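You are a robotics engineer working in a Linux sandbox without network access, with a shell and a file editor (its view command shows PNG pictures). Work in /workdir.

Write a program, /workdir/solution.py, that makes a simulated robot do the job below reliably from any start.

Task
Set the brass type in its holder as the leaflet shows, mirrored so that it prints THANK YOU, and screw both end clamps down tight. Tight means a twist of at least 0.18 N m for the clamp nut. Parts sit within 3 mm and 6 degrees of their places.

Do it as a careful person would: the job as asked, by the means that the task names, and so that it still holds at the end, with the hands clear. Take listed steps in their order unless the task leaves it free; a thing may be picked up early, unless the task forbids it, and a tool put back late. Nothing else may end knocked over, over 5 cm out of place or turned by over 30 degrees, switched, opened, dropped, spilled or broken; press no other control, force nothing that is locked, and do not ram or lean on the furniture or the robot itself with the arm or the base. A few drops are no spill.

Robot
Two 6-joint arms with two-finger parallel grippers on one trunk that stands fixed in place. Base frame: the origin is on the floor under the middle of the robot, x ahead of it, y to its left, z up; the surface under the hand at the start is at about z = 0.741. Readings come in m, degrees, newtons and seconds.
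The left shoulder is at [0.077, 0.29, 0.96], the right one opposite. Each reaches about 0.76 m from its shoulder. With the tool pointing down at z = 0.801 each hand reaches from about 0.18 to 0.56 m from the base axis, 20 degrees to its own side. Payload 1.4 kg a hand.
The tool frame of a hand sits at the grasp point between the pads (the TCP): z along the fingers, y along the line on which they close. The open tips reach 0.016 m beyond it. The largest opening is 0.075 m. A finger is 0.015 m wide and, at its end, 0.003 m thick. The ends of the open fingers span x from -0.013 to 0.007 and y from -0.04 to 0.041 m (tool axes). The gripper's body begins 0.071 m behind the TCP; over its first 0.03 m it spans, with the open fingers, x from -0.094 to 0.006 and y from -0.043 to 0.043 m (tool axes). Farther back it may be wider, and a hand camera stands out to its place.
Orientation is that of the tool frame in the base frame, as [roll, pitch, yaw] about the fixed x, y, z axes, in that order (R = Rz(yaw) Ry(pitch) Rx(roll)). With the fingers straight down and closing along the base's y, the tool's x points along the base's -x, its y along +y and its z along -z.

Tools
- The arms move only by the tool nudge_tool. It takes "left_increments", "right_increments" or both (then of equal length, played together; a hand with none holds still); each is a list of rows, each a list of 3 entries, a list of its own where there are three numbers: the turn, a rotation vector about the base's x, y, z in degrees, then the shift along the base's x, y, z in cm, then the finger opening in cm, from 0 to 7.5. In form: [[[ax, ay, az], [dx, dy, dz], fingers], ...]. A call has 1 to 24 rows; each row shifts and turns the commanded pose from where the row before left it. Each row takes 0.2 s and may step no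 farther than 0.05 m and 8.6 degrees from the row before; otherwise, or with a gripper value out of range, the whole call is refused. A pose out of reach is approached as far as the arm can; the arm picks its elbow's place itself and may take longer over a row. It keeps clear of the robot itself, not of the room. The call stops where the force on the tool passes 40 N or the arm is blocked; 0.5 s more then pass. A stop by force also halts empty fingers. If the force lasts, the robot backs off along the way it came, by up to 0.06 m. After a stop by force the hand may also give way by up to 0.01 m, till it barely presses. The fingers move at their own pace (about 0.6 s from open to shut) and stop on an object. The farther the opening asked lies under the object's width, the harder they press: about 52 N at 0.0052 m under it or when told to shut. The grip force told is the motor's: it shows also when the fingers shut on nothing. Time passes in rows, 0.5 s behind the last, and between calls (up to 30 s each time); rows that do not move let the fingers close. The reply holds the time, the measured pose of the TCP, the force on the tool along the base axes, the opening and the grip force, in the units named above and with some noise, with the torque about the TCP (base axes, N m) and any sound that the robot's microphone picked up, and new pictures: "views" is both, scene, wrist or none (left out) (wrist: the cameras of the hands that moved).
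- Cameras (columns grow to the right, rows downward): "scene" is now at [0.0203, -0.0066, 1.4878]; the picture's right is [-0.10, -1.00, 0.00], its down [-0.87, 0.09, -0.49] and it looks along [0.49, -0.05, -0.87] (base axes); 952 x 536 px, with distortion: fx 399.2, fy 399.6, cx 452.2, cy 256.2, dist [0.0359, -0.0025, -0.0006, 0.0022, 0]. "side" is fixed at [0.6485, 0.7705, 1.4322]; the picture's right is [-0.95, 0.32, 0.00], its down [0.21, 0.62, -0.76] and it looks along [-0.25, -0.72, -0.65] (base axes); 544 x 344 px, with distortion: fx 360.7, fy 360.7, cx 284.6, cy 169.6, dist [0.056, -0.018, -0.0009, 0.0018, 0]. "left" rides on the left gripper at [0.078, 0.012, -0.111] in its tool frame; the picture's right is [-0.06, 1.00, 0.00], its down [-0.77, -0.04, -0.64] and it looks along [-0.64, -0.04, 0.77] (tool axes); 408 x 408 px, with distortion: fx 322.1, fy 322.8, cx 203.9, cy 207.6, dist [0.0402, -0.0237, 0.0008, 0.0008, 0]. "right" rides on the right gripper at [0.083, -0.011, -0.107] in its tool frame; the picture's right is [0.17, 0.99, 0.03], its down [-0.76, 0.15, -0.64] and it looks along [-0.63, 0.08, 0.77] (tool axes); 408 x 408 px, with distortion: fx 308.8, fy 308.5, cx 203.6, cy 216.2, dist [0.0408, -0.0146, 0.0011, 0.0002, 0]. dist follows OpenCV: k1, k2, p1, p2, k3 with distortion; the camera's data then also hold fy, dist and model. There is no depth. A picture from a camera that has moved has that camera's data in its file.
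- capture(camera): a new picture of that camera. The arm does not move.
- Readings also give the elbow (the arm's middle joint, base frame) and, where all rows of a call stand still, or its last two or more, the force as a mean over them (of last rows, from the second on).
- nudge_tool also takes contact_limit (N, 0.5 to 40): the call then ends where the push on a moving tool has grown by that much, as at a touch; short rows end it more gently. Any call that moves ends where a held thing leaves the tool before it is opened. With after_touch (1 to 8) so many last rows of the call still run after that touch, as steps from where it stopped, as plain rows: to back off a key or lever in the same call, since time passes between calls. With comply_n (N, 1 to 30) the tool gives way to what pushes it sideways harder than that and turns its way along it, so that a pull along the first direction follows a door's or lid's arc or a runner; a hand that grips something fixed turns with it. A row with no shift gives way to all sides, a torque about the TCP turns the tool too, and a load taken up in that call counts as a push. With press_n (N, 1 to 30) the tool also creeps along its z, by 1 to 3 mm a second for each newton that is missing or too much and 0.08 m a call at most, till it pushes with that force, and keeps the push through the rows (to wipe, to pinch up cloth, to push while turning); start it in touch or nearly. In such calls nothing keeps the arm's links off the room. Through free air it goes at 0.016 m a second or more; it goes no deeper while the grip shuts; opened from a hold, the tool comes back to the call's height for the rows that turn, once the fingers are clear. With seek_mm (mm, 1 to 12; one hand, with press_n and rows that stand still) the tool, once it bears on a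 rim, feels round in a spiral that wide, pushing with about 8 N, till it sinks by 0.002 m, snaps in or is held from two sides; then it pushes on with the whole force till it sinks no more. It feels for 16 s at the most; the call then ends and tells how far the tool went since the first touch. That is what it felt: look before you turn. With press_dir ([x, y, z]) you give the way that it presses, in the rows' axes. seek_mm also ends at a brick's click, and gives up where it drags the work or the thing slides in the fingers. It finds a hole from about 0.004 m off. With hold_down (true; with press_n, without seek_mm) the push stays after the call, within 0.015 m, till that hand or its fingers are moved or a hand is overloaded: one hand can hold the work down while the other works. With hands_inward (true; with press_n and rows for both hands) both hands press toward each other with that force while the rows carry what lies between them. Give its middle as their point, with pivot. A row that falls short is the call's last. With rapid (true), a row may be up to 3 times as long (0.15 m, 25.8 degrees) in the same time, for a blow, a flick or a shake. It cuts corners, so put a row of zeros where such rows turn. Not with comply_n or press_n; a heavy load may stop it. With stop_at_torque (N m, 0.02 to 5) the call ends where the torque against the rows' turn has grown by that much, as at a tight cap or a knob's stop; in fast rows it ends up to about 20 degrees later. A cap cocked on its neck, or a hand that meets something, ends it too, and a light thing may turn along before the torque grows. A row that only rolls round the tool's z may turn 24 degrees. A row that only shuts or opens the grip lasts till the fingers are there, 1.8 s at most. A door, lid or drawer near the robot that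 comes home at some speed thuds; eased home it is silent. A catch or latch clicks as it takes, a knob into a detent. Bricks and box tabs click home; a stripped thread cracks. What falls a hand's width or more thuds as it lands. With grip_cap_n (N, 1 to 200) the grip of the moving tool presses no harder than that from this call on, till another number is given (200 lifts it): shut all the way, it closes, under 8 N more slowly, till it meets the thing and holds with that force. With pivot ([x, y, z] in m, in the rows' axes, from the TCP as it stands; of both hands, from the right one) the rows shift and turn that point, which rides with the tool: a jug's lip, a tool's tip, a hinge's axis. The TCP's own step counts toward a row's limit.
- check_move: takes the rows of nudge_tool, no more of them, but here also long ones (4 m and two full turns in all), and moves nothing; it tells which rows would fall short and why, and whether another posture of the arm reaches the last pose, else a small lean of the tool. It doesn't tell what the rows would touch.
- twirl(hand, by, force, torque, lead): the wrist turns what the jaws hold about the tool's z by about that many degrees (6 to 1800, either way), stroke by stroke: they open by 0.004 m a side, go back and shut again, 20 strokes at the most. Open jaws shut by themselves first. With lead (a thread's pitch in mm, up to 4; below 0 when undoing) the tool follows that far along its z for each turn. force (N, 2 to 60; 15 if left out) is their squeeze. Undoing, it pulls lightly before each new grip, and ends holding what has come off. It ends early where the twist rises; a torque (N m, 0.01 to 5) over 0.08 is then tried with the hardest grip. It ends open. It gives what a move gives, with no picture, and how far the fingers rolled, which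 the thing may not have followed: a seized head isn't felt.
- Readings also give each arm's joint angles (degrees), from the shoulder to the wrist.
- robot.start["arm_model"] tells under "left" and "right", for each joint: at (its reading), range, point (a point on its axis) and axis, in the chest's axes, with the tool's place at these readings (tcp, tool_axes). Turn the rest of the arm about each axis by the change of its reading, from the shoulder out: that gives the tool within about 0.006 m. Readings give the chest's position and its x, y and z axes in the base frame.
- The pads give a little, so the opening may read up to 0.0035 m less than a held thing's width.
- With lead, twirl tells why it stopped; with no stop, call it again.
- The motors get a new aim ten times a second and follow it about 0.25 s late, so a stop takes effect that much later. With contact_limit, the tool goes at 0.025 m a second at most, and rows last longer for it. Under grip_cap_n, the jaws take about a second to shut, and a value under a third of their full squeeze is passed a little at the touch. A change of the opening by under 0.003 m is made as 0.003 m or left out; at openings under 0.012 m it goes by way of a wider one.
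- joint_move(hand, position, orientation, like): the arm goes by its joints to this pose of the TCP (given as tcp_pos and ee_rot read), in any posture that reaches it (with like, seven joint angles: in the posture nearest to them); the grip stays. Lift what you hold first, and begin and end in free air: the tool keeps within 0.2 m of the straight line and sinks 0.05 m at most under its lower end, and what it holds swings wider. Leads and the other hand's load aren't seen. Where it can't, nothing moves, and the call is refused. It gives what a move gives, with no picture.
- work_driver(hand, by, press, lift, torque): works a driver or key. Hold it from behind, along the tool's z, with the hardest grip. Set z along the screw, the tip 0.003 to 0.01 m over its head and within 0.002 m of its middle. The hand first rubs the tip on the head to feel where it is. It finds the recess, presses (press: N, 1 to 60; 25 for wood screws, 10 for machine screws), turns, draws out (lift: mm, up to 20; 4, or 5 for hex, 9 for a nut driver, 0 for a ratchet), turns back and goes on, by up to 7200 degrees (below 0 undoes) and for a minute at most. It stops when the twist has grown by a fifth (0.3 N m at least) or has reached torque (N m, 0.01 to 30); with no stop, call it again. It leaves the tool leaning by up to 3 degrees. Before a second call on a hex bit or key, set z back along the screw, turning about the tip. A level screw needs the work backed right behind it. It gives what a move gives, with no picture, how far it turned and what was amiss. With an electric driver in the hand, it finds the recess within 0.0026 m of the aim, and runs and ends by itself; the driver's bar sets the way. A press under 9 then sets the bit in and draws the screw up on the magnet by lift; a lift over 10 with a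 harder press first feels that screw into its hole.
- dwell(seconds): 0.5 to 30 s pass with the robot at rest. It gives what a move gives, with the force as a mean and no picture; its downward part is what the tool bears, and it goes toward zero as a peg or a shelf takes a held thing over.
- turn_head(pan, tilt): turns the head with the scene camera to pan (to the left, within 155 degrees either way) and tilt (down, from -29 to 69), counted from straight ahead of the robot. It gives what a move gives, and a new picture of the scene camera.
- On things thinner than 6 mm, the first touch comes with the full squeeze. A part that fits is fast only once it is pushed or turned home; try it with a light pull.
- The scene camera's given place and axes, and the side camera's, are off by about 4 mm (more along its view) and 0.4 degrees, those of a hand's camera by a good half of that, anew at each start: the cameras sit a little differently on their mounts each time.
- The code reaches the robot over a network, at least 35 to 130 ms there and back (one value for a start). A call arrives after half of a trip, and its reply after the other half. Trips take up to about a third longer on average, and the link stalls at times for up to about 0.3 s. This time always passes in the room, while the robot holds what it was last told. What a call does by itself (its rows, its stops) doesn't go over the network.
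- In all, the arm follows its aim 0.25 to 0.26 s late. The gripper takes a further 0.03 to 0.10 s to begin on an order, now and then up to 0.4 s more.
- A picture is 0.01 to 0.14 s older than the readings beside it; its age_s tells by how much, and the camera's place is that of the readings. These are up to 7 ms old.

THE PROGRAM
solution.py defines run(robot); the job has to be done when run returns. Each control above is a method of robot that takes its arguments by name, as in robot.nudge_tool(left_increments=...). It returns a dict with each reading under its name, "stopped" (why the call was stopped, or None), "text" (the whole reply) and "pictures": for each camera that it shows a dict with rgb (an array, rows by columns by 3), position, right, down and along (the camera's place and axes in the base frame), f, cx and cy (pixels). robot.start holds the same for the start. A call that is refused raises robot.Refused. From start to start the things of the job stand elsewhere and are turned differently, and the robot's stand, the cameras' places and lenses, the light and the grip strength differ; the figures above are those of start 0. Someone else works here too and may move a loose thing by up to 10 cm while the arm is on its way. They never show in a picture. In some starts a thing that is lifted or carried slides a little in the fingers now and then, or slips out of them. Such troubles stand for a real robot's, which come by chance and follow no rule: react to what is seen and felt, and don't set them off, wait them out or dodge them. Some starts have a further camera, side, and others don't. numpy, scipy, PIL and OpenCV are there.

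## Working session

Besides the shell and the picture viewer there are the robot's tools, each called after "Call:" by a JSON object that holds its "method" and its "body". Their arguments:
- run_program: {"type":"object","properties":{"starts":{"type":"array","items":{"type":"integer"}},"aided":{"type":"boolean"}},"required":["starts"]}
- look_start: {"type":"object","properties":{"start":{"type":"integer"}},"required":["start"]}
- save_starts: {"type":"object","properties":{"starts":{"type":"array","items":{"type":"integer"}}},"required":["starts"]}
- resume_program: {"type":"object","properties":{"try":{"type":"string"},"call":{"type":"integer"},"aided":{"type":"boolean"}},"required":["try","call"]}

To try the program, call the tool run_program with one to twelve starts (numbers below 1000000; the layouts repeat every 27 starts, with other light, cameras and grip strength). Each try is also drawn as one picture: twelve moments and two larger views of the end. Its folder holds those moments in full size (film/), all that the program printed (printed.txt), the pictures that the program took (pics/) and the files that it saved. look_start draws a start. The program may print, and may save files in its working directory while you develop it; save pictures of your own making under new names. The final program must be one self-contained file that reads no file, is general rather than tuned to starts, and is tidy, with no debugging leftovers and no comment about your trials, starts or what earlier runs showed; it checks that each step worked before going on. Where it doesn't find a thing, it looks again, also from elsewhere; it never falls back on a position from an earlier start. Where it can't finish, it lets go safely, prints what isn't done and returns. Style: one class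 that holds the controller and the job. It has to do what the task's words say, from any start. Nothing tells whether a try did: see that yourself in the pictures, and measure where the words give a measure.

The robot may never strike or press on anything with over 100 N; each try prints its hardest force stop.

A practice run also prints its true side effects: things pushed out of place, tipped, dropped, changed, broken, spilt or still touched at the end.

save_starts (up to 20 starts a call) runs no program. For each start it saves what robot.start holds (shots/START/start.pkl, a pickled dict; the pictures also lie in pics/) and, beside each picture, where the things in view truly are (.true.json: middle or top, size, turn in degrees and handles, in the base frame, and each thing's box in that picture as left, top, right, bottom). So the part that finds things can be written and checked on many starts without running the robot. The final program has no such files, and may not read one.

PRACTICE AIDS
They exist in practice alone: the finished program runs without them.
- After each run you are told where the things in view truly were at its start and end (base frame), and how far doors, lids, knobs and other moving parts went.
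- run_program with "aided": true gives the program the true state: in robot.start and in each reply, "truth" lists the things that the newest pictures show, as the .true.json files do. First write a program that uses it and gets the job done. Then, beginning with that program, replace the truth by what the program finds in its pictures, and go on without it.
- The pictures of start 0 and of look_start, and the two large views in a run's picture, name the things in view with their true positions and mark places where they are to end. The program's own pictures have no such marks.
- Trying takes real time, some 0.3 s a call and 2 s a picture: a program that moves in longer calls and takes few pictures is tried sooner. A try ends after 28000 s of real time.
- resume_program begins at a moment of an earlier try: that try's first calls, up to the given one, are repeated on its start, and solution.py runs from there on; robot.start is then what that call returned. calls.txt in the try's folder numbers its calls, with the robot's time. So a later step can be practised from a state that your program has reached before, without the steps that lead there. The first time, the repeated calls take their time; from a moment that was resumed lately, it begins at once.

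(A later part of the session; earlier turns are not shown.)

```bash
cd /workdir; cat src/68_job.py
```

```text
    # ------------------------------------------------------------ handling a part

    def confirm(self, arm, part):
        planned = self.place_of(part)
        if not self.spot(arm, part):
            self.forget(part)
            raise Setback(f"the {part.name} is not where it was")
        if abs(between(planned, self.place_of(part))[5]) > 9 * DEG:
            raise Setback(f"the {part.name} is turned otherwise than it seemed")

    def close_on(self, arm, part, heading):
        """Shuts the fingers and checks the part by its width, which alone tells for sure how the O is turned."""
        self.set_fingers(arm, 0)
        self.say("  width", arm.width * 1e3, span(part.name, heading) * 1e3)
        misfit, crosswise = (abs(arm.width + PAD_GIVE - span(part.name, heading + turn)) for turn in (0, 90 * DEG))
        if part.name == "O" and crosswise < 1 * MM:
            self.belief.mean[part.slots[3]] += 90 * DEG
            raise Setback("the O stands a quarter turn from how it seemed")
        if misfit > (16 * MM if part.name == STRAY else 8 * MM if part.name in TOPPLED else 2 * MM):
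            self.forget(part)
            self.fumbles.append(self.tool(arm) @ pose(0, rotation(np.pi * EY)))
            raise Setback(f"the {part.name} was not gripped")
        self.fumbles.clear()

    def pick(self, part, move):
        """Comes down on the part by steps, with a look at each, grips it and lifts it."""
        arm, grasp = move.arm, grasp_pose(part.name, move.heading, move.lean, move.offset)
        self.say("MOVE", part.name, move.arm.hand, move.heading / DEG, move.lean / DEG, move.offset * 1e3, move.final, move.effort)
        self.use(arm)
        self.travel(arm, shifted(self.place_of(part) @ grasp, 30 * MM * EZ), opening_for(part.name, move.heading))
        self.confirm(arm, part)
        self.glide(arm, shifted(self.place_of(part) @ grasp, 7 * MM * EZ), 0.2)
        self.spot(arm, part)
        self.lower(arm, self.place_of(part) @ grasp)
        self.say("  grasp error", between(self.place_of(part) @ grasp, self.tool(arm)) * U6)
        self.close_on(arm, part, squared(part.name, move.heading))
        self.learn_grip(arm, part)
        self.say("  moved by closing", self.offset(arm, self.place_of(part)) * U6)
        self.glide(arm, self.raised(self.tool(arm)))

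    def carried(self, arm, place):
        """The tool's pose that puts the held part in this place."""
        return place @ inverse(arm.grip)

    def offset(self, arm, place):
        """How far the held part is from this place, in the place's axes."""
        return between(place, self.tool(arm) @ arm.grip)

    def steer(self, arm, place):
        self.lower(arm, self.carried(arm, place), arm.grip[:3, 3])

    def touch_down(self, arm, place):
        """Lowers the held part on to the place till something bears it; gives its offset from there."""
        self.steer(arm, shifted(place, -7 * MM * EZ))
        self.say("  touched down", self.offset(arm, place) * U6)
        return self.offset(arm, place)

    def ease(self, arm):
        """Takes the strain off the joints, so that the hand does not spring away when it opens."""
        self.drive(arm, [arm.joints + (arm.command - arm.joints).clip(*arm.lag[::-1])])

    def open_up(self, arm):
        self.ease(arm)
        arm.held = None
        self.set_fingers(arm, arm.width + 12 * MM)

    def let_go(self, arm, level):
        """Leaves the held part standing on this level above the bench; True if it is then seen there."""
        part, place = arm.held, self.tool(arm) @ arm.grip
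        part.level = level
        self.relocate(part.slots, place, 1.5 * MM, 3 * DEG)
        self.open_up(arm)
        self.glide(arm, shifted(self.tool(arm), 30 * MM * EZ), 0.2)
        view = self.look(arm)
        self.see_holder(view)
        return self.track(view, part) or self.inspect(part)

    def check_approach(self, arm):
        view = self.look(arm)
        self.see_grip(arm, view)
        self.see_holder(view)

    def set_down(self, arm, place, doubt=2 * MM):
        """Carries the held part to a place on the bench and feels its way down the last bit."""
        self.travel(arm, self.carried(arm, shifted(place, 25 * MM * EZ)))
        self.check_approach(arm)
        self.glide(arm, self.carried(arm, shifted(place, doubt * EZ)), 0.15)
        self.touch_down(arm, place)

    def put_down(self, arm, place):
        self.set_down(arm, place, 14 * MM if arm.held.name == STRAY else 2 * MM)
        self.let_go(arm, 0.0)

    def sweep(self, part, move):
        """Pushes a part along the bench and sees where it has got to."""
        arm, planned = move.arm, self.middle_of(part)
        self.say("SWEEP", part.name, arm.hand, polar_of(arm.chain, move.start) * [1 / DEG, 1e3, 1e3, 1 / DEG, 1 / DEG, 1 / DEG], move.shift * 1e3, move.gain * 1e3)
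        self.use(arm)
        self.travel(arm, shifted(move.start, 30 * MM * EZ), 0)
        self.confirm(arm, part)
        self.glide(arm, shifted(move.start, self.middle_of(part) - planned + 5 * MM * EZ), 0.2)
        self.spot(arm, part)
        start, end = (shifted(tool, self.middle_of(part) - planned) for tool in (move.start, move.end))
        self.lower(arm, start)
        self.glide(arm, end, 0.12)
        self.say("  swept", mismatch(end, self.tool(arm)) * U6)
        self.glide(arm, shifted(end, -8 * MM * unit(move.shift)), 0.12)
        self.belief.mean[part.slots[:2]] += move.shift[:2]
        self.inspect(part)

    def roll(self, part, move):
        """Tips a part on to its next face; a zigzag of such rolls brings up all the faces of a type in turn."""
        arm, size, self.zigzag = move.arm, np.ptp(SHAPES[part.name].box, axis=0), -self.zigzag
        landed = upright((size[0] + size[2]) / 2 * EX, self.zigzag * (part.name in TOPPLED))
        rolled, leaning = (upright(0, move.heading) @ tipping(part.name, angle - 90 * DEG) @ landed
                           for angle in (0, ROLL_ANGLE))
        self.pick(part, move)
        place = self.place_of(part) @ leaning
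        part.name, arm.grip, arm.looks = ROLLED[part.name], arm.grip @ rolled, arm.looks @ rolled
        self.put_down(arm, place)
        self.identify(part)

    def seat(self, step, back=0.0, height=0.0, turn=0.0):
        """A step's seat, or a place to its left and above it."""
        return self.holder() @ shifted(step.seat, (-back, 0, height)) @ upright(0, turn)

    def come_over(self, arm, step, turn, back=0.0):
        """Brings the held part from well above its seat past its neighbour's top and down to the rim."""
        above, near = (self.seat(step, step.way_in + back, height - step.seat[2, 3], turn)
                       for height in (46 * MM, 30 * MM))
        self.travel(arm, self.carried(arm, above))
        self.check_approach(arm)
        self.glide(arm, self.carried(arm, near), 0.15)
        self.check_approach(arm)
        self.say("  over", self.offset(arm, self.seat(step, turn=turn)) * U6)
        for height in (25 * MM, 19.5 * MM) if step.way_in else ():
            self.steer(arm, self.seat(step, step.way_in + back, height, turn))
        self.steer(arm, self.seat(step, step.way_in / 4 + back, step.rim + 1.5 * MM, turn))

    def leave_seated(self, arm, step):
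        part = arm.held
        if self.let_go(arm, PLATE_THICKNESS + BEVEL) and self.sits(step, part):
            step.part = part

    def set_type(self, step, move):
        """Sets the held type down between the rails, and lifts it a little anew till it is close to its neighbour."""
        arm, inside, grounded, misses = move.arm, False, False, 0
        for attempt in range(len(TYPE_RETRIES)):
            back = TYPE_RETRIES[0 if inside else misses]
            if inside:
                hop = [self.seat(step, back, height, move.turn) for height in (7 * MM, 5 * MM)]
                self.follow(arm, [self.carried(arm, place) for place in hop], 0.1)
            else:
                self.come_over(arm, step, move.turn, back)
            inside = self.touch_down(arm, self.seat(step, back, 0, move.turn))[2] < 3 * MM
            if not inside:
                misses += 1
                continue
            self.ease(arm)
            self.check_approach(arm)
            self.say("  eased", self.offset(arm, self.seat(step)) * U6)
            if not grounded or self.offset(arm, self.seat(step))[2] < 0:
                self.ground(arm, self.seat(step)[2, 3])
                grounded = True
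            self.say("  grounded", self.offset(arm, self.seat(step)) * U6)
            if abs(self.offset(arm, self.seat(step, TYPE_RETRIES[0]))[0]) < (1.2 + 0.15 * attempt) * MM:
                return self.leave_seated(arm, step)
        raise Setback(f"the {step.name} did not go into its seat")

    def set_clamp(self, step, move):
        """Slips the held clamp over its stud; a landing on the stud's top tells better where the clamp is."""
        arm, doubt = move.arm, 5 * MM
        for back in CLAMP_RETRIES:
            self.come_over(arm, step, move.turn, back)
            height = self.touch_down(arm, self.seat(step, back, 0, move.turn))[2]
            if height < 3 * MM:
                self.ground(arm, self.seat(step)[2, 3])
                return self.leave_seated(arm, step)
            if step.rim - doubt < height < step.rim - 0.5 * MM:
                self.ground(arm, self.seat(step)[2, 3] + step.rim - 0.5 * MM)
            if height < step.rim:
                doubt = 2 * MM
        raise Setback("the clamp did not go on to its stud")

    def sits(self, step, part, tolerance=2.5 * MM):
        error = between(self.seat(step), self.place_of(part))
        self.say("SITS", part.name, error * U6)
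        turn = 0 if part.name == "nut" else wrap(error[5], np.pi if part.name in REVERSIBLE else 2 * np.pi)
        return np.linalg.norm(error[:2]) < tolerance and abs(turn) < 5 * DEG

    # ------------------------------------------------------------ the nuts

    def stroke(self, arm, step, tool, sweep):
        """Turns the gripped nut clockwise from this pose of the tool; True once it is tight."""
        def along(angle):
            return shifted(turned(tool, -angle * EZ, self.seat(step)[:3, 3]), -angle * THREAD_LEAD * EZ)

        def progress():
            return sweep / 2 - mismatch(along(sweep / 2), self.tool(arm))[5]

        for _ in range(10):
            angles = np.linspace(progress(), sweep, 30)[1:]
            if angles[0] > sweep - 5 * DEG or self.follow(arm, map(along, angles), 0.8, stop_at_torque=SNUG_TORQUE):
                break
            twists = []
            for angle in np.arange(progress(), sweep, 3 * DEG)[1:]:
                self.drive(arm, [self.joints_for(arm, along(angle))] * 2)
                twists.append(arm.twist)
                self.say("   twist", (step.turned + angle) / DEG, (angle - progress()) / DEG, arm.twist * 100)
                if any(len(twists) >= count and min(twists[-count:]) > least for count, least in TIGHT):
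                    self.say("TIGHT", (step.turned + progress()) / DEG, np.array(twists) * 100)
                    step.turned += progress()
                    return True
                if len(twists) > 1 and max(twists[-2:]) < 0.14:
                    break
        step.turned += progress()
        self.say("  stroke", step.turned / DEG, mismatch(along(sweep), self.tool(arm)) * U6, arm.twist, arm.width * 1e3)
        return False

    def start_nut(self, step, move):
        """Sets the held nut on its stud and turns it till a light pull shows that the thread has taken it."""
        arm, nut, grip = move.arm, move.arm.held, move.arm.grip
        for _ in range(5):
            self.come_over(arm, step, move.turn)
            if np.linalg.norm(between(grip, arm.grip)[3:]) > 5 * DEG:
                raise Setback("the nut has tilted in the fingers")
            if np.linalg.norm(self.touch_down(arm, self.seat(step, 0, step.rim, move.turn))[:2]) > 1.5 * MM:
                continue
            step.turned = 0.0
            self.stroke(arm, step, self.carried(arm, self.seat(step, 0, step.rim - 3 * MM, move.turn)), move.sweep)
            before = self.tool(arm)
            self.glide(arm, shifted(before, 12 * MM * EZ), 0.1)
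            self.say("  pulled", mismatch(before, self.tool(arm)) * U6)
            if self.tool(arm)[2, 3] < before[2, 3] + 5.5 * MM:
                step.part, nut.level = nut, PLATE_THICKNESS + step.seat[2, 3] + thread_left(step)
                self.relocate(nut.slots, self.seat(step), 1 * MM, np.pi)
                self.open_up(arm)
                return
        raise Setback("the thread did not take the nut")

    def tighten(self, step):
        """Screws the started nut down, stroke by stroke."""
        move = self.plan_strokes(step)
        arm, grasp = move.arm, grasp_pose("nut", move.heading, move.lean, 0)
        self.say("STROKES", arm.hand, move.heading / DEG, move.lean / DEG, move.sweep / DEG)

        def grasping(turn=0.0):
            return self.seat(step, 0, thread_left(step) + 0.5 * MM, turn) @ grasp

        self.use(arm)
        self.travel(arm, shifted(grasping(), 15 * MM * EZ), opening_for("nut", 0))
        self.see_holder(self.look(arm))
        self.glide(arm, grasping(), 0.15)
        for count in range(int(1.5 * THREAD_LENGTH / THREAD_LEAD / move.sweep)):
            if self.tool(arm)[2, 3] > grasping()[2, 3] + 3 * MM:
                self.lower(arm, grasping())
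            self.say("  regrip", mismatch(grasping(), self.tool(arm)) * U6)
            self.set_fingers(arm, 0)
            if abs(arm.width + PAD_GIVE - 2 * NUT_RADIUS) > 2 * MM:
                self.open_up(arm)
                if not self.stays(step):
                    self.take_back(step)
                raise Setback("the nut was not gripped on its stud")
            tight = self.stroke(arm, step, grasping(), move.sweep)
            step.part.level = PLATE_THICKNESS + step.seat[2, 3] + thread_left(step)
            self.open_up(arm)
            if tight and thread_left(step) > 1.5 * MM:
                raise Setback("the nut binds before it is down")
            if tight:
                return
            if count % 3 == 1:
                self.see_holder(self.look(arm))
            self.follow(arm, [grasping(turn) for turn in np.linspace(-move.sweep, 0, 30)[1:]])
        raise Setback("the nut did not get tight")

    # ------------------------------------------------------------ the job

    def loose(self):
        return [part for part in self.lying() if part.name and all(part is not step.part for step in self.steps)]

    def free_hands(self):
        """Puts down what a hand still holds and opens its fingers."""
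        for arm in self.arms:
            if arm.held and arm.width > 8 * MM:
                self.put_down(arm, self.plan_rest(arm))
            elif arm.opening == 0:
                self.forget(arm.held)
                self.open_up(arm)

    def shift(self, part, move):
        """Makes a planned move to another spot of the bench; False if there is none."""
        if move:
            self.pick(part, move)
            self.put_down(move.arm, move.place)
        return bool(move)

    def set_aside(self, part):
        """Moves a part to a free spot near the robot; False if it cannot be gripped where it is."""
        seats = {step.name: self.seat(step) for step in self.steps}
        return self.shift(part, self.plan(part, seats[kind_of(part.name)], at_once=False))

    def clear_round(self, part, radius):
        """Takes the nearest of a part's neighbours away; False if none within the radius can be moved."""
        others = {np.linalg.norm(self.middle_of(other) - self.middle_of(part)): other for other in self.loose()}
        return any(self.set_aside(others[distance]) for distance in sorted(others) if 0 < distance < radius)

    def get_at(self, part):
        """Makes room round a part that cannot be gripped, or pushes it to a better place."""
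        if self.clear_round(part, 0.05):
            return
        move = self.plan_sweep(part)
        if move:
            self.sweep(part, move)
        elif not self.clear_round(part, 0.2):
            self.forget(part)
            raise Setback(f"there is no way to grip the {part.name}")

    def rescue(self):
        """Takes a part that has fallen where it cannot be recognised to a free spot; False if none is seen.

        A nut or a clamp may be standing on edge, so it is put down aslant and falls flat.
        """
        self.parts = [part for part in self.parts if part.name]
        eye, bench = self.first_view.pose[:3, 3], self.chart(self.look_with_head(self.first_view.direction))
        for point, level in itertools.product(loose_things(bench, bench.new), LEDGES):
            self.say("RESCUE", point * 1e3, level * 1e3)
            depth = (self.bench() + level + 7 * MM - eye[2]) / (point - eye)[2]
            part = self.add_part(STRAY, eye + depth * (point - eye), level)
            self.forget(part)
            move = self.plan(part, self.place_of(part), at_once=False)
            if move:
                self.pick(part, move)
                tilt = 0 if set(self.missing()) & set(ROW) else 35 * DEG
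                axis = rotation(move.heading * EZ) @ (EX if move.arm.width < 14 * MM else EY)
                self.put_down(move.arm, move.place @ pose(0, rotation(tilt * axis)))
                return True
        return False

    def take_stock(self):
        """Looks for the parts that are missing."""
        if self.missing():
            self.survey()
        if self.missing() and self.rescue():
            self.survey()

    def gather(self):
        """Brings one of the far parts nearer; True if none is left."""
        self.take_stock()
        part = min((part for part in self.loose() if self.remoteness(self.middle_of(part)) > FAR),
                   key=lambda part: self.remoteness(self.middle_of(part)), default=None)
        if part and not self.set_aside(part):
            self.get_at(part)
        return part is None

    def stand_up(self, part):
        """Makes the next move that brings a part that has fallen over nearer to standing on its foot."""
        move = self.plan_roll(part)
        if move.final:
            self.roll(part, move)
        elif not self.shift(part, self.plan(part, move.place)):
            self.get_at(part)

    def fetch(self, step, parts):
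        """Takes the handiest of the parts to the step's seat, or a move nearer to that."""
        moves = [(part, self.plan(part, self.seat(step))) for part in parts]
        part, move = min(moves, key=lambda pair: pair[1].effort if pair[1] else np.inf)
        if move and move.final:
            self.pick(part, move)
            {"nut": self.start_nut, "clamp": self.set_clamp}.get(step.name, self.set_type)(step, move)
        elif not self.shift(part, move):
            self.get_at(part)

    def candidates(self, step):
        """The loose parts that suit a step, or else those that have fallen over."""
        return ([part for part in self.loose() if part.name == step.name]
                or [part for part in self.loose() if part.name not in STOCK])

    def stays(self, step):
        """Looks whether the part of a finished step is still in its seat."""
        part = step.part
        self.relocate(part.slots, self.place_of(part), 1.5 * MM, 3 * DEG)
        return any(self.track(view, part) and self.sits(step, part, 3 * MM) for view in self.views(part))

    def take_back(self, step):
        """Counts a step as not begun and looks where its part has got to."""
        self.say("UNDONE", step.name)
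        part, step.part, step.done = step.part, None, False
        self.inspect(part)

    def review(self):
        """Takes back the last steps as far as a mishap has put their types out of their seats."""
        for step in reversed([step for step in self.steps if step.done]):
            if step.name not in ROW or self.stays(step):
                break
            self.take_back(step)
        self.shaken = False

    def advance(self):
        """Makes the next move of the first step that is left; True once that step is done."""
        self.take_stock()
        if self.shaken:
            self.review()
            return False
        step = next(step for step in self.steps if not step.done)
        if step.part is None:
            parts = self.candidates(step)
            if not parts:
                raise Setback(f"the {step.name} was not found")
            if parts[0].name == step.name:
                self.fetch(step, parts)
            else:
                self.stand_up(parts[0])
        if step.part and step.name == "nut":
            self.tighten(step)
        step.done = step.part is not None
        return step.done

    def persist(self, action):
        """Repeats an action, beginning anew after each setback, till it tells that it is done."""
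        setbacks = Counter()
        for _ in range(MOST_MOVES):
            self.checkpoint(action.__name__ + " " + "".join([step.name for step in self.steps if not step.done][:1]))
            try:
                self.free_hands()
                if action():
                    return True
            except (Setback, self.robot.Refused) as setback:
                self.say("SETBACK", setback)
                print(f"Setback: {setback}")
                self.shaken = True
                setbacks[str(setback)] += 1
                if setbacks[str(setback)] == MOST_REPEATS:
                    break
        return False

    def prepare(self):
        if self.room is None:
            self.find_holder()
        for arm in self.arms:
            self.calibrate(arm)
        return True

    def proofread(self):
        """Looks the finished row over; a step whose part has left its seat no longer counts as done."""
        for step in self.steps:
            step.done = self.stays(step)
        return True

    def stand_back(self):
        for arm in self.arms:
            self.park(arm)
        return True

    def abandon(self):
        """With no way left to tidy up, sets down what is held right below the hand and lifts the hands clear."""
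        for arm in self.arms:
            with suppress(Setback, self.robot.Refused):
                if arm.held:
                    place = self.tool(arm) @ arm.grip
                    self.touch_down(arm, shifted(place, (self.bench() - place[2, 3]) * EZ))
                    self.open_up(arm)
                self.glide(arm, self.raised(self.tool(arm)))

    def work(self):
        if self.persist(self.prepare):
            self.persist(self.gather)
            for _ in range(2 * len(self.steps)):
                if not self.persist(self.advance):
                    break
                if self.steps[-1].done:
                    self.persist(self.proofread)
                    break
        if not self.persist(self.stand_back):
            self.abandon()
        undone = [step.name for step in self.steps if not step.done]
        print("Not done: " + ", ".join(undone) if undone else "The type is set and both clamps are tight.")
```

```bash
cd /workdir; grep -n "pulled" -B12 -A22 runs/055_start1141/notes.txt | head -90; cat runs/055_start1141/printed.txt
```

```text
182-[186]      lower [-2.2 -1.1  3.6] [-0.5  0.5  0.  -0.7 -0.4 -0.1]
183-[187]      lower [ 1.2 -1.3  3.3] [-0.5  0.6 -0.2  0.2 -0.7 -0.2]
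184-[188]      lower [ 0.9 -0.7  1.8] [-0.5  0.7 -0.4  0.4 -0.7 -0.1]
185-[189]      lower [ 1.  -0.7  1.9] [-0.5  0.7  0.   0.  -0.9 -0.1]
186-[190]      lower [-0.2  1.  -0.2] [-0.5  0.6 -0.1  0.1 -0.5 -0.1]
187-[190]      lower [-0.2  1.   8.3] [-0.5  0.6 -0.1  0.1 -0.5 -0.1]
188-[191]      lower [-0.2  0.6  8.3] [-0.5  0.8 -0.  -0.2 -0.1 -0. ]
189-[192]      lower [-0.4  0.6  7.5] [-0.5  0.9 -0.1 -0.2 -0.  -0. ]
190-[193]      lower [-0.4  0.5  7.3] [-0.5  1.1 -0.2 -0.3  0.1 -0.2]
191-[194]      lower [-0.3  0.5  7.2] [-0.5  1.2 -0.2 -0.4  0.2 -0.2]
192-[195]   touched down [-0.6  0.1  0.1  0.2 -0.3  0.2]
193-[196]   stroke 89.66 [-0.2  0.1  4.   0.1 -0.1  0.3] 0.04 24.1
194:[197]   pulled [-0.7 -0.5  8.6 -0.1  0.2 -0.3]
195-[201]     fit grip 1.00 36 [-0.  -0.1 -0.  -5.6 -0.3 -0. ]
196-[201]    SLID [-0.   0.  -0.  -5.3 -0.2  0. ]
197-[201]     fit holder 0.97 209 [-0.4  0.3  0.4  0.1  0.2  0.2]
198-[203]     fit grip 1.00 36 [ 0.  -0.1 -0.  -0.5 -0.1  0. ]
199-[203]     fit holder 0.97 209 [ 0.2 -0.3  1.2  0.2  0.1  0.2]
200-[203]   over [-1.6 -1.6 13.3 -0.9  0.4 -0.3]
201-[203]      lower [-2.2  0.3  6.3] [-0.6 -1.4  0.7 -1.  -0.8  0.1]
202-[204]      lower [-1.4  0.2  5.2] [-0.6 -1.1  0.1 -0.3 -0.5  0. ]
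203-[205]      lower [-1.4  0.1  5.3] [-0.5 -0.9  0.1 -0.5 -0.4  0. ]
204-[206]      lower [-1.4  0.1  5.5] [-0.5 -0.8  0.2 -1.  -0.4  0. ]
205-[207]      lower [-1.4  0.1  5.2] [-0.5 -0.7  0.3 -1.3 -0.4  0. ]
206-[208] SETBACK the nut has tilted in the fingers
207-[208] CHECKPOINT advance nut
208-[212]     fit grip 1.00 36 [ 0.  -0.1 -0.1 -0.9 -0.1  0. ]
209-[212]     fit holder 0.68 144 [-5.2 -7.7 -3.   0.3  0.1  0.4]
210-[213]      lower [-1.7  0.5  7.9] [ 0.5  0.5  0.6 -0.9  0.4  0.2]
211-[214]      lower [-1.7  0.5  7.8] [ 0.5  0.8  0.6 -1.4  0.5  0.2]
212-[215]      lower [-1.5  0.4  7.7] [ 0.5  1.2  0.3 -1.2  0.5  0. ]
213-[216]      lower [-1.5  0.4  7.5] [ 0.5  1.5  0.3 -1.7  0.6  0. ]
214-[217]      lower [0.7 0.5 7.5] [ 0.5  1.6  0.3 -1.5  0.8 -0.1]
215-[218]   touched down [ 0.3  0.8  0.4  0.2 -0.2 -0.3]
216-[222]     fit holder 0.69 183 [-2.1 -2.8 -0.2  0.5  0.2  0.4]
--
241-[245]      lower [ 0.7 -0.4  6.7] [-0.4  0.5  1.  -0.9  0.   0.1]
242-[246]      lower [-0.8 -0.6  3.3] [-0.4  0.4  0.7 -0.8 -0.2 -0. ]
243-[247]      lower [-0.1 -0.5  3.2] [-0.5  0.7  0.3 -0.5 -0.3 -0.1]
244-[248]      lower [-1.1 -0.4  1.6] [-0.5  0.7  0.4 -0.8 -0.3 -0. ]
245-[249]      lower [ 0.4  0.7 -0.3] [-0.5  0.8 -0.1 -0.  -0.1 -0.2]
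246-[249]      lower [0.4 0.7 8.2] [-0.5  0.8 -0.1 -0.  -0.1 -0.2]
247-[250]      lower [0.2 0.2 6.5] [-0.5  0.7  0.  -0.1  0.2 -0.2]
248-[251]      lower [0.3 0.4 6.4] [-0.5  0.8  0.  -0.2  0.3 -0.2]
249-[252]      lower [0.4 0.4 6.3] [-0.5  0.9  0.2 -0.4  0.4 -0.2]
250-[253]      lower [0.7 0.2 6.2] [-0.5  0.9  0.5 -0.7  0.4 -0.1]
251-[254]   touched down [-0.5  0.8 -0.9  0.5  0.2  0.1]
252-[255]   stroke 89.29 [ 0.  -0.5  2.8 -0.3  0.1  0.7] 0.05 24.7
253:[256]   pulled [ 0.8  0.3  2.3  0.1 -0.2 -0.4]
254-[258] STROKES right 180.0 36.0 135.0
255-[262]     fit holder 0.94 257 [-1.9  1.3  1.9 -0.4  0.4 -0. ]
256-[263]   regrip [-0.6 -0.3 -1.  -0.1  0.1 -0.2]
257-[266]   stroke 223.78 [-0.5 -0.8 -0.3 -0.3  0.1  0.5] 0.04 24.7
258-[269]   regrip [ 1.   1.1  2.   0.2 -0.6 -0.2]
259-[272]   stroke 358.36 [ 0.  -0.6  2.1 -0.3  0.1  0.4] 0.07 24.1
260-[275]     fit holder 0.98 67 [ 0.7 -0.9  0.9  0.1 -0.3 -0.2]
261-[277]   regrip [ 0.4  1.1  1.9  0.1 -0.   0.2]
262-[280]   stroke 492.56 [ 0.5 -0.7  1.3 -0.4 -0.1  0.8] 0.04 24.7
263-[283]   regrip [ 0.7  1.   1.8  0.1 -0.2 -0.1]
264-[286]   stroke 626.72 [ 0.1 -0.4  1.2 -0.5 -0.1  0.8] 0.09 24.1
265-[289]   regrip [ 0.3  0.7  1.5  0.1 -0.5  0. ]
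266-[292]   stroke 760.98 [ 0.4 -0.2  1.7 -0.5 -0.1  0.7] 0.07 24.5
267-[295]     fit holder 0.98 67 [ 0.7  0.  -0.1 -0.  -0.3 -0.3]
268-[296]   regrip [-0.6 -0.3  0.9  0.3 -0.3 -0.1]
269-[299]   stroke 895.24 [-0.6  0.3  0.7 -0.3  0.   0.7] 0.06 24.1
270-[302]   regrip [ 0.3 -0.5 -0.1  0.1 -0.4 -0.1]
271-[305]   stroke 1029.52 [-0.4  0.2 -0.3 -0.4  0.2  0.7] 0.06 24.5
272-[308]   regrip [ 0.6  0.5 -0.4  0.2 -0.3 -0. ]
273-[311]   stroke 1164.04 [-0.4  0.3 -1.1 -0.3  0.2  0.5] 0.09 24.3
274-[314]     fit holder 0.96 67 [ 0.5 -0.2 -0.1 -0.1 -0.2 -0.2]
275-[315]   regrip [-0.2 -0.5 -0.3 -0.  -0.   0. ]
--
1042-[1079]      lower [ 0.1 -0.   5.1] [-0.2  1.1 -0.5  0.1 -0.1  0.3]
1043-[1080]      lower [ 0.4 -0.   3.5] [-0.2  1.1 -0.5  0.2 -0.1  0.2]
1044-[1081]      lower [-1.5 -0.1  0.4] [-0.2  1.2 -1.1  0.5 -0.1  0.2]
1045-[1081]      lower [-1.5 -0.1  8.9] [-0.2  1.2 -1.1  0.5 -0.1  0.2]
1046-[1082]      lower [-1.6 -0.1  8.6] [-0.2  1.2 -0.8 -0.  -0.1  0.2]
1047-[1083]      lower [1.2 0.1 6.9] [-0.2  1.2 -0.8  0.4 -0.1 -0.1]
1048-[1084]      lower [1.1 0.1 6.7] [-0.2  1.3 -0.7  0.4 -0.1  0. ]
1049-[1085]      lower [0.6 0.1 5.9] [-0.2  1.3 -0.7  0.3 -0.1 -0. ]
1050-[1086]      lower [0.8 0.1 5.9] [-0.2  1.4 -0.6  0.2 -0.1 -0. ]
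1051-[1087]      lower [0.2 0.  5.6] [-0.2  1.5 -0.4 -0.1 -0.1 -0. ]
1052-[1088]   touched down [-0.1 -0.4 -1.3 -0.4  0.3  0.4]
1053-[1090]   stroke 194.19 [-0.8  0.3  1.8 -0.5  0.3  0.8] 0.09 24.5
1054:[1091]   pulled [-0.9  0.3  1.7  0.1  0.6 -0.5]
1055-[1093] STROKES left 0.0 15.0 195.0
1056-[1098]     fit holder 1.00 47 [-1.4  0.4 -0.6 -0.1 -0.1  0.3]
1057-[1099]   regrip [-4.3 -0.4 -1.5  0.1  0.8  0.1]
1058-[1101] STOPPED stopped in row 9 (left hand): the torque grew by the amount asked; the commanded pose is now the measured one
1059-[1102]    twist 234.26 1.59 8.0
Setback: the nut has tilted in the fingers
Setback: test 2
Setback: test 7
Setback: test 12
The type is set and both clamps are tight.
calls 1210 pics 184 t 1920 real 2018 cpu 60
```

```bash
cd /workdir; cp solution.py dev/sol_056.py; md5sum solution.py; grep -n "self.say\|checkpoint\|truth\|open(" solution.py | head
```

```text
9f24344ab23cee2bac456722c772ba37  solution.py
```

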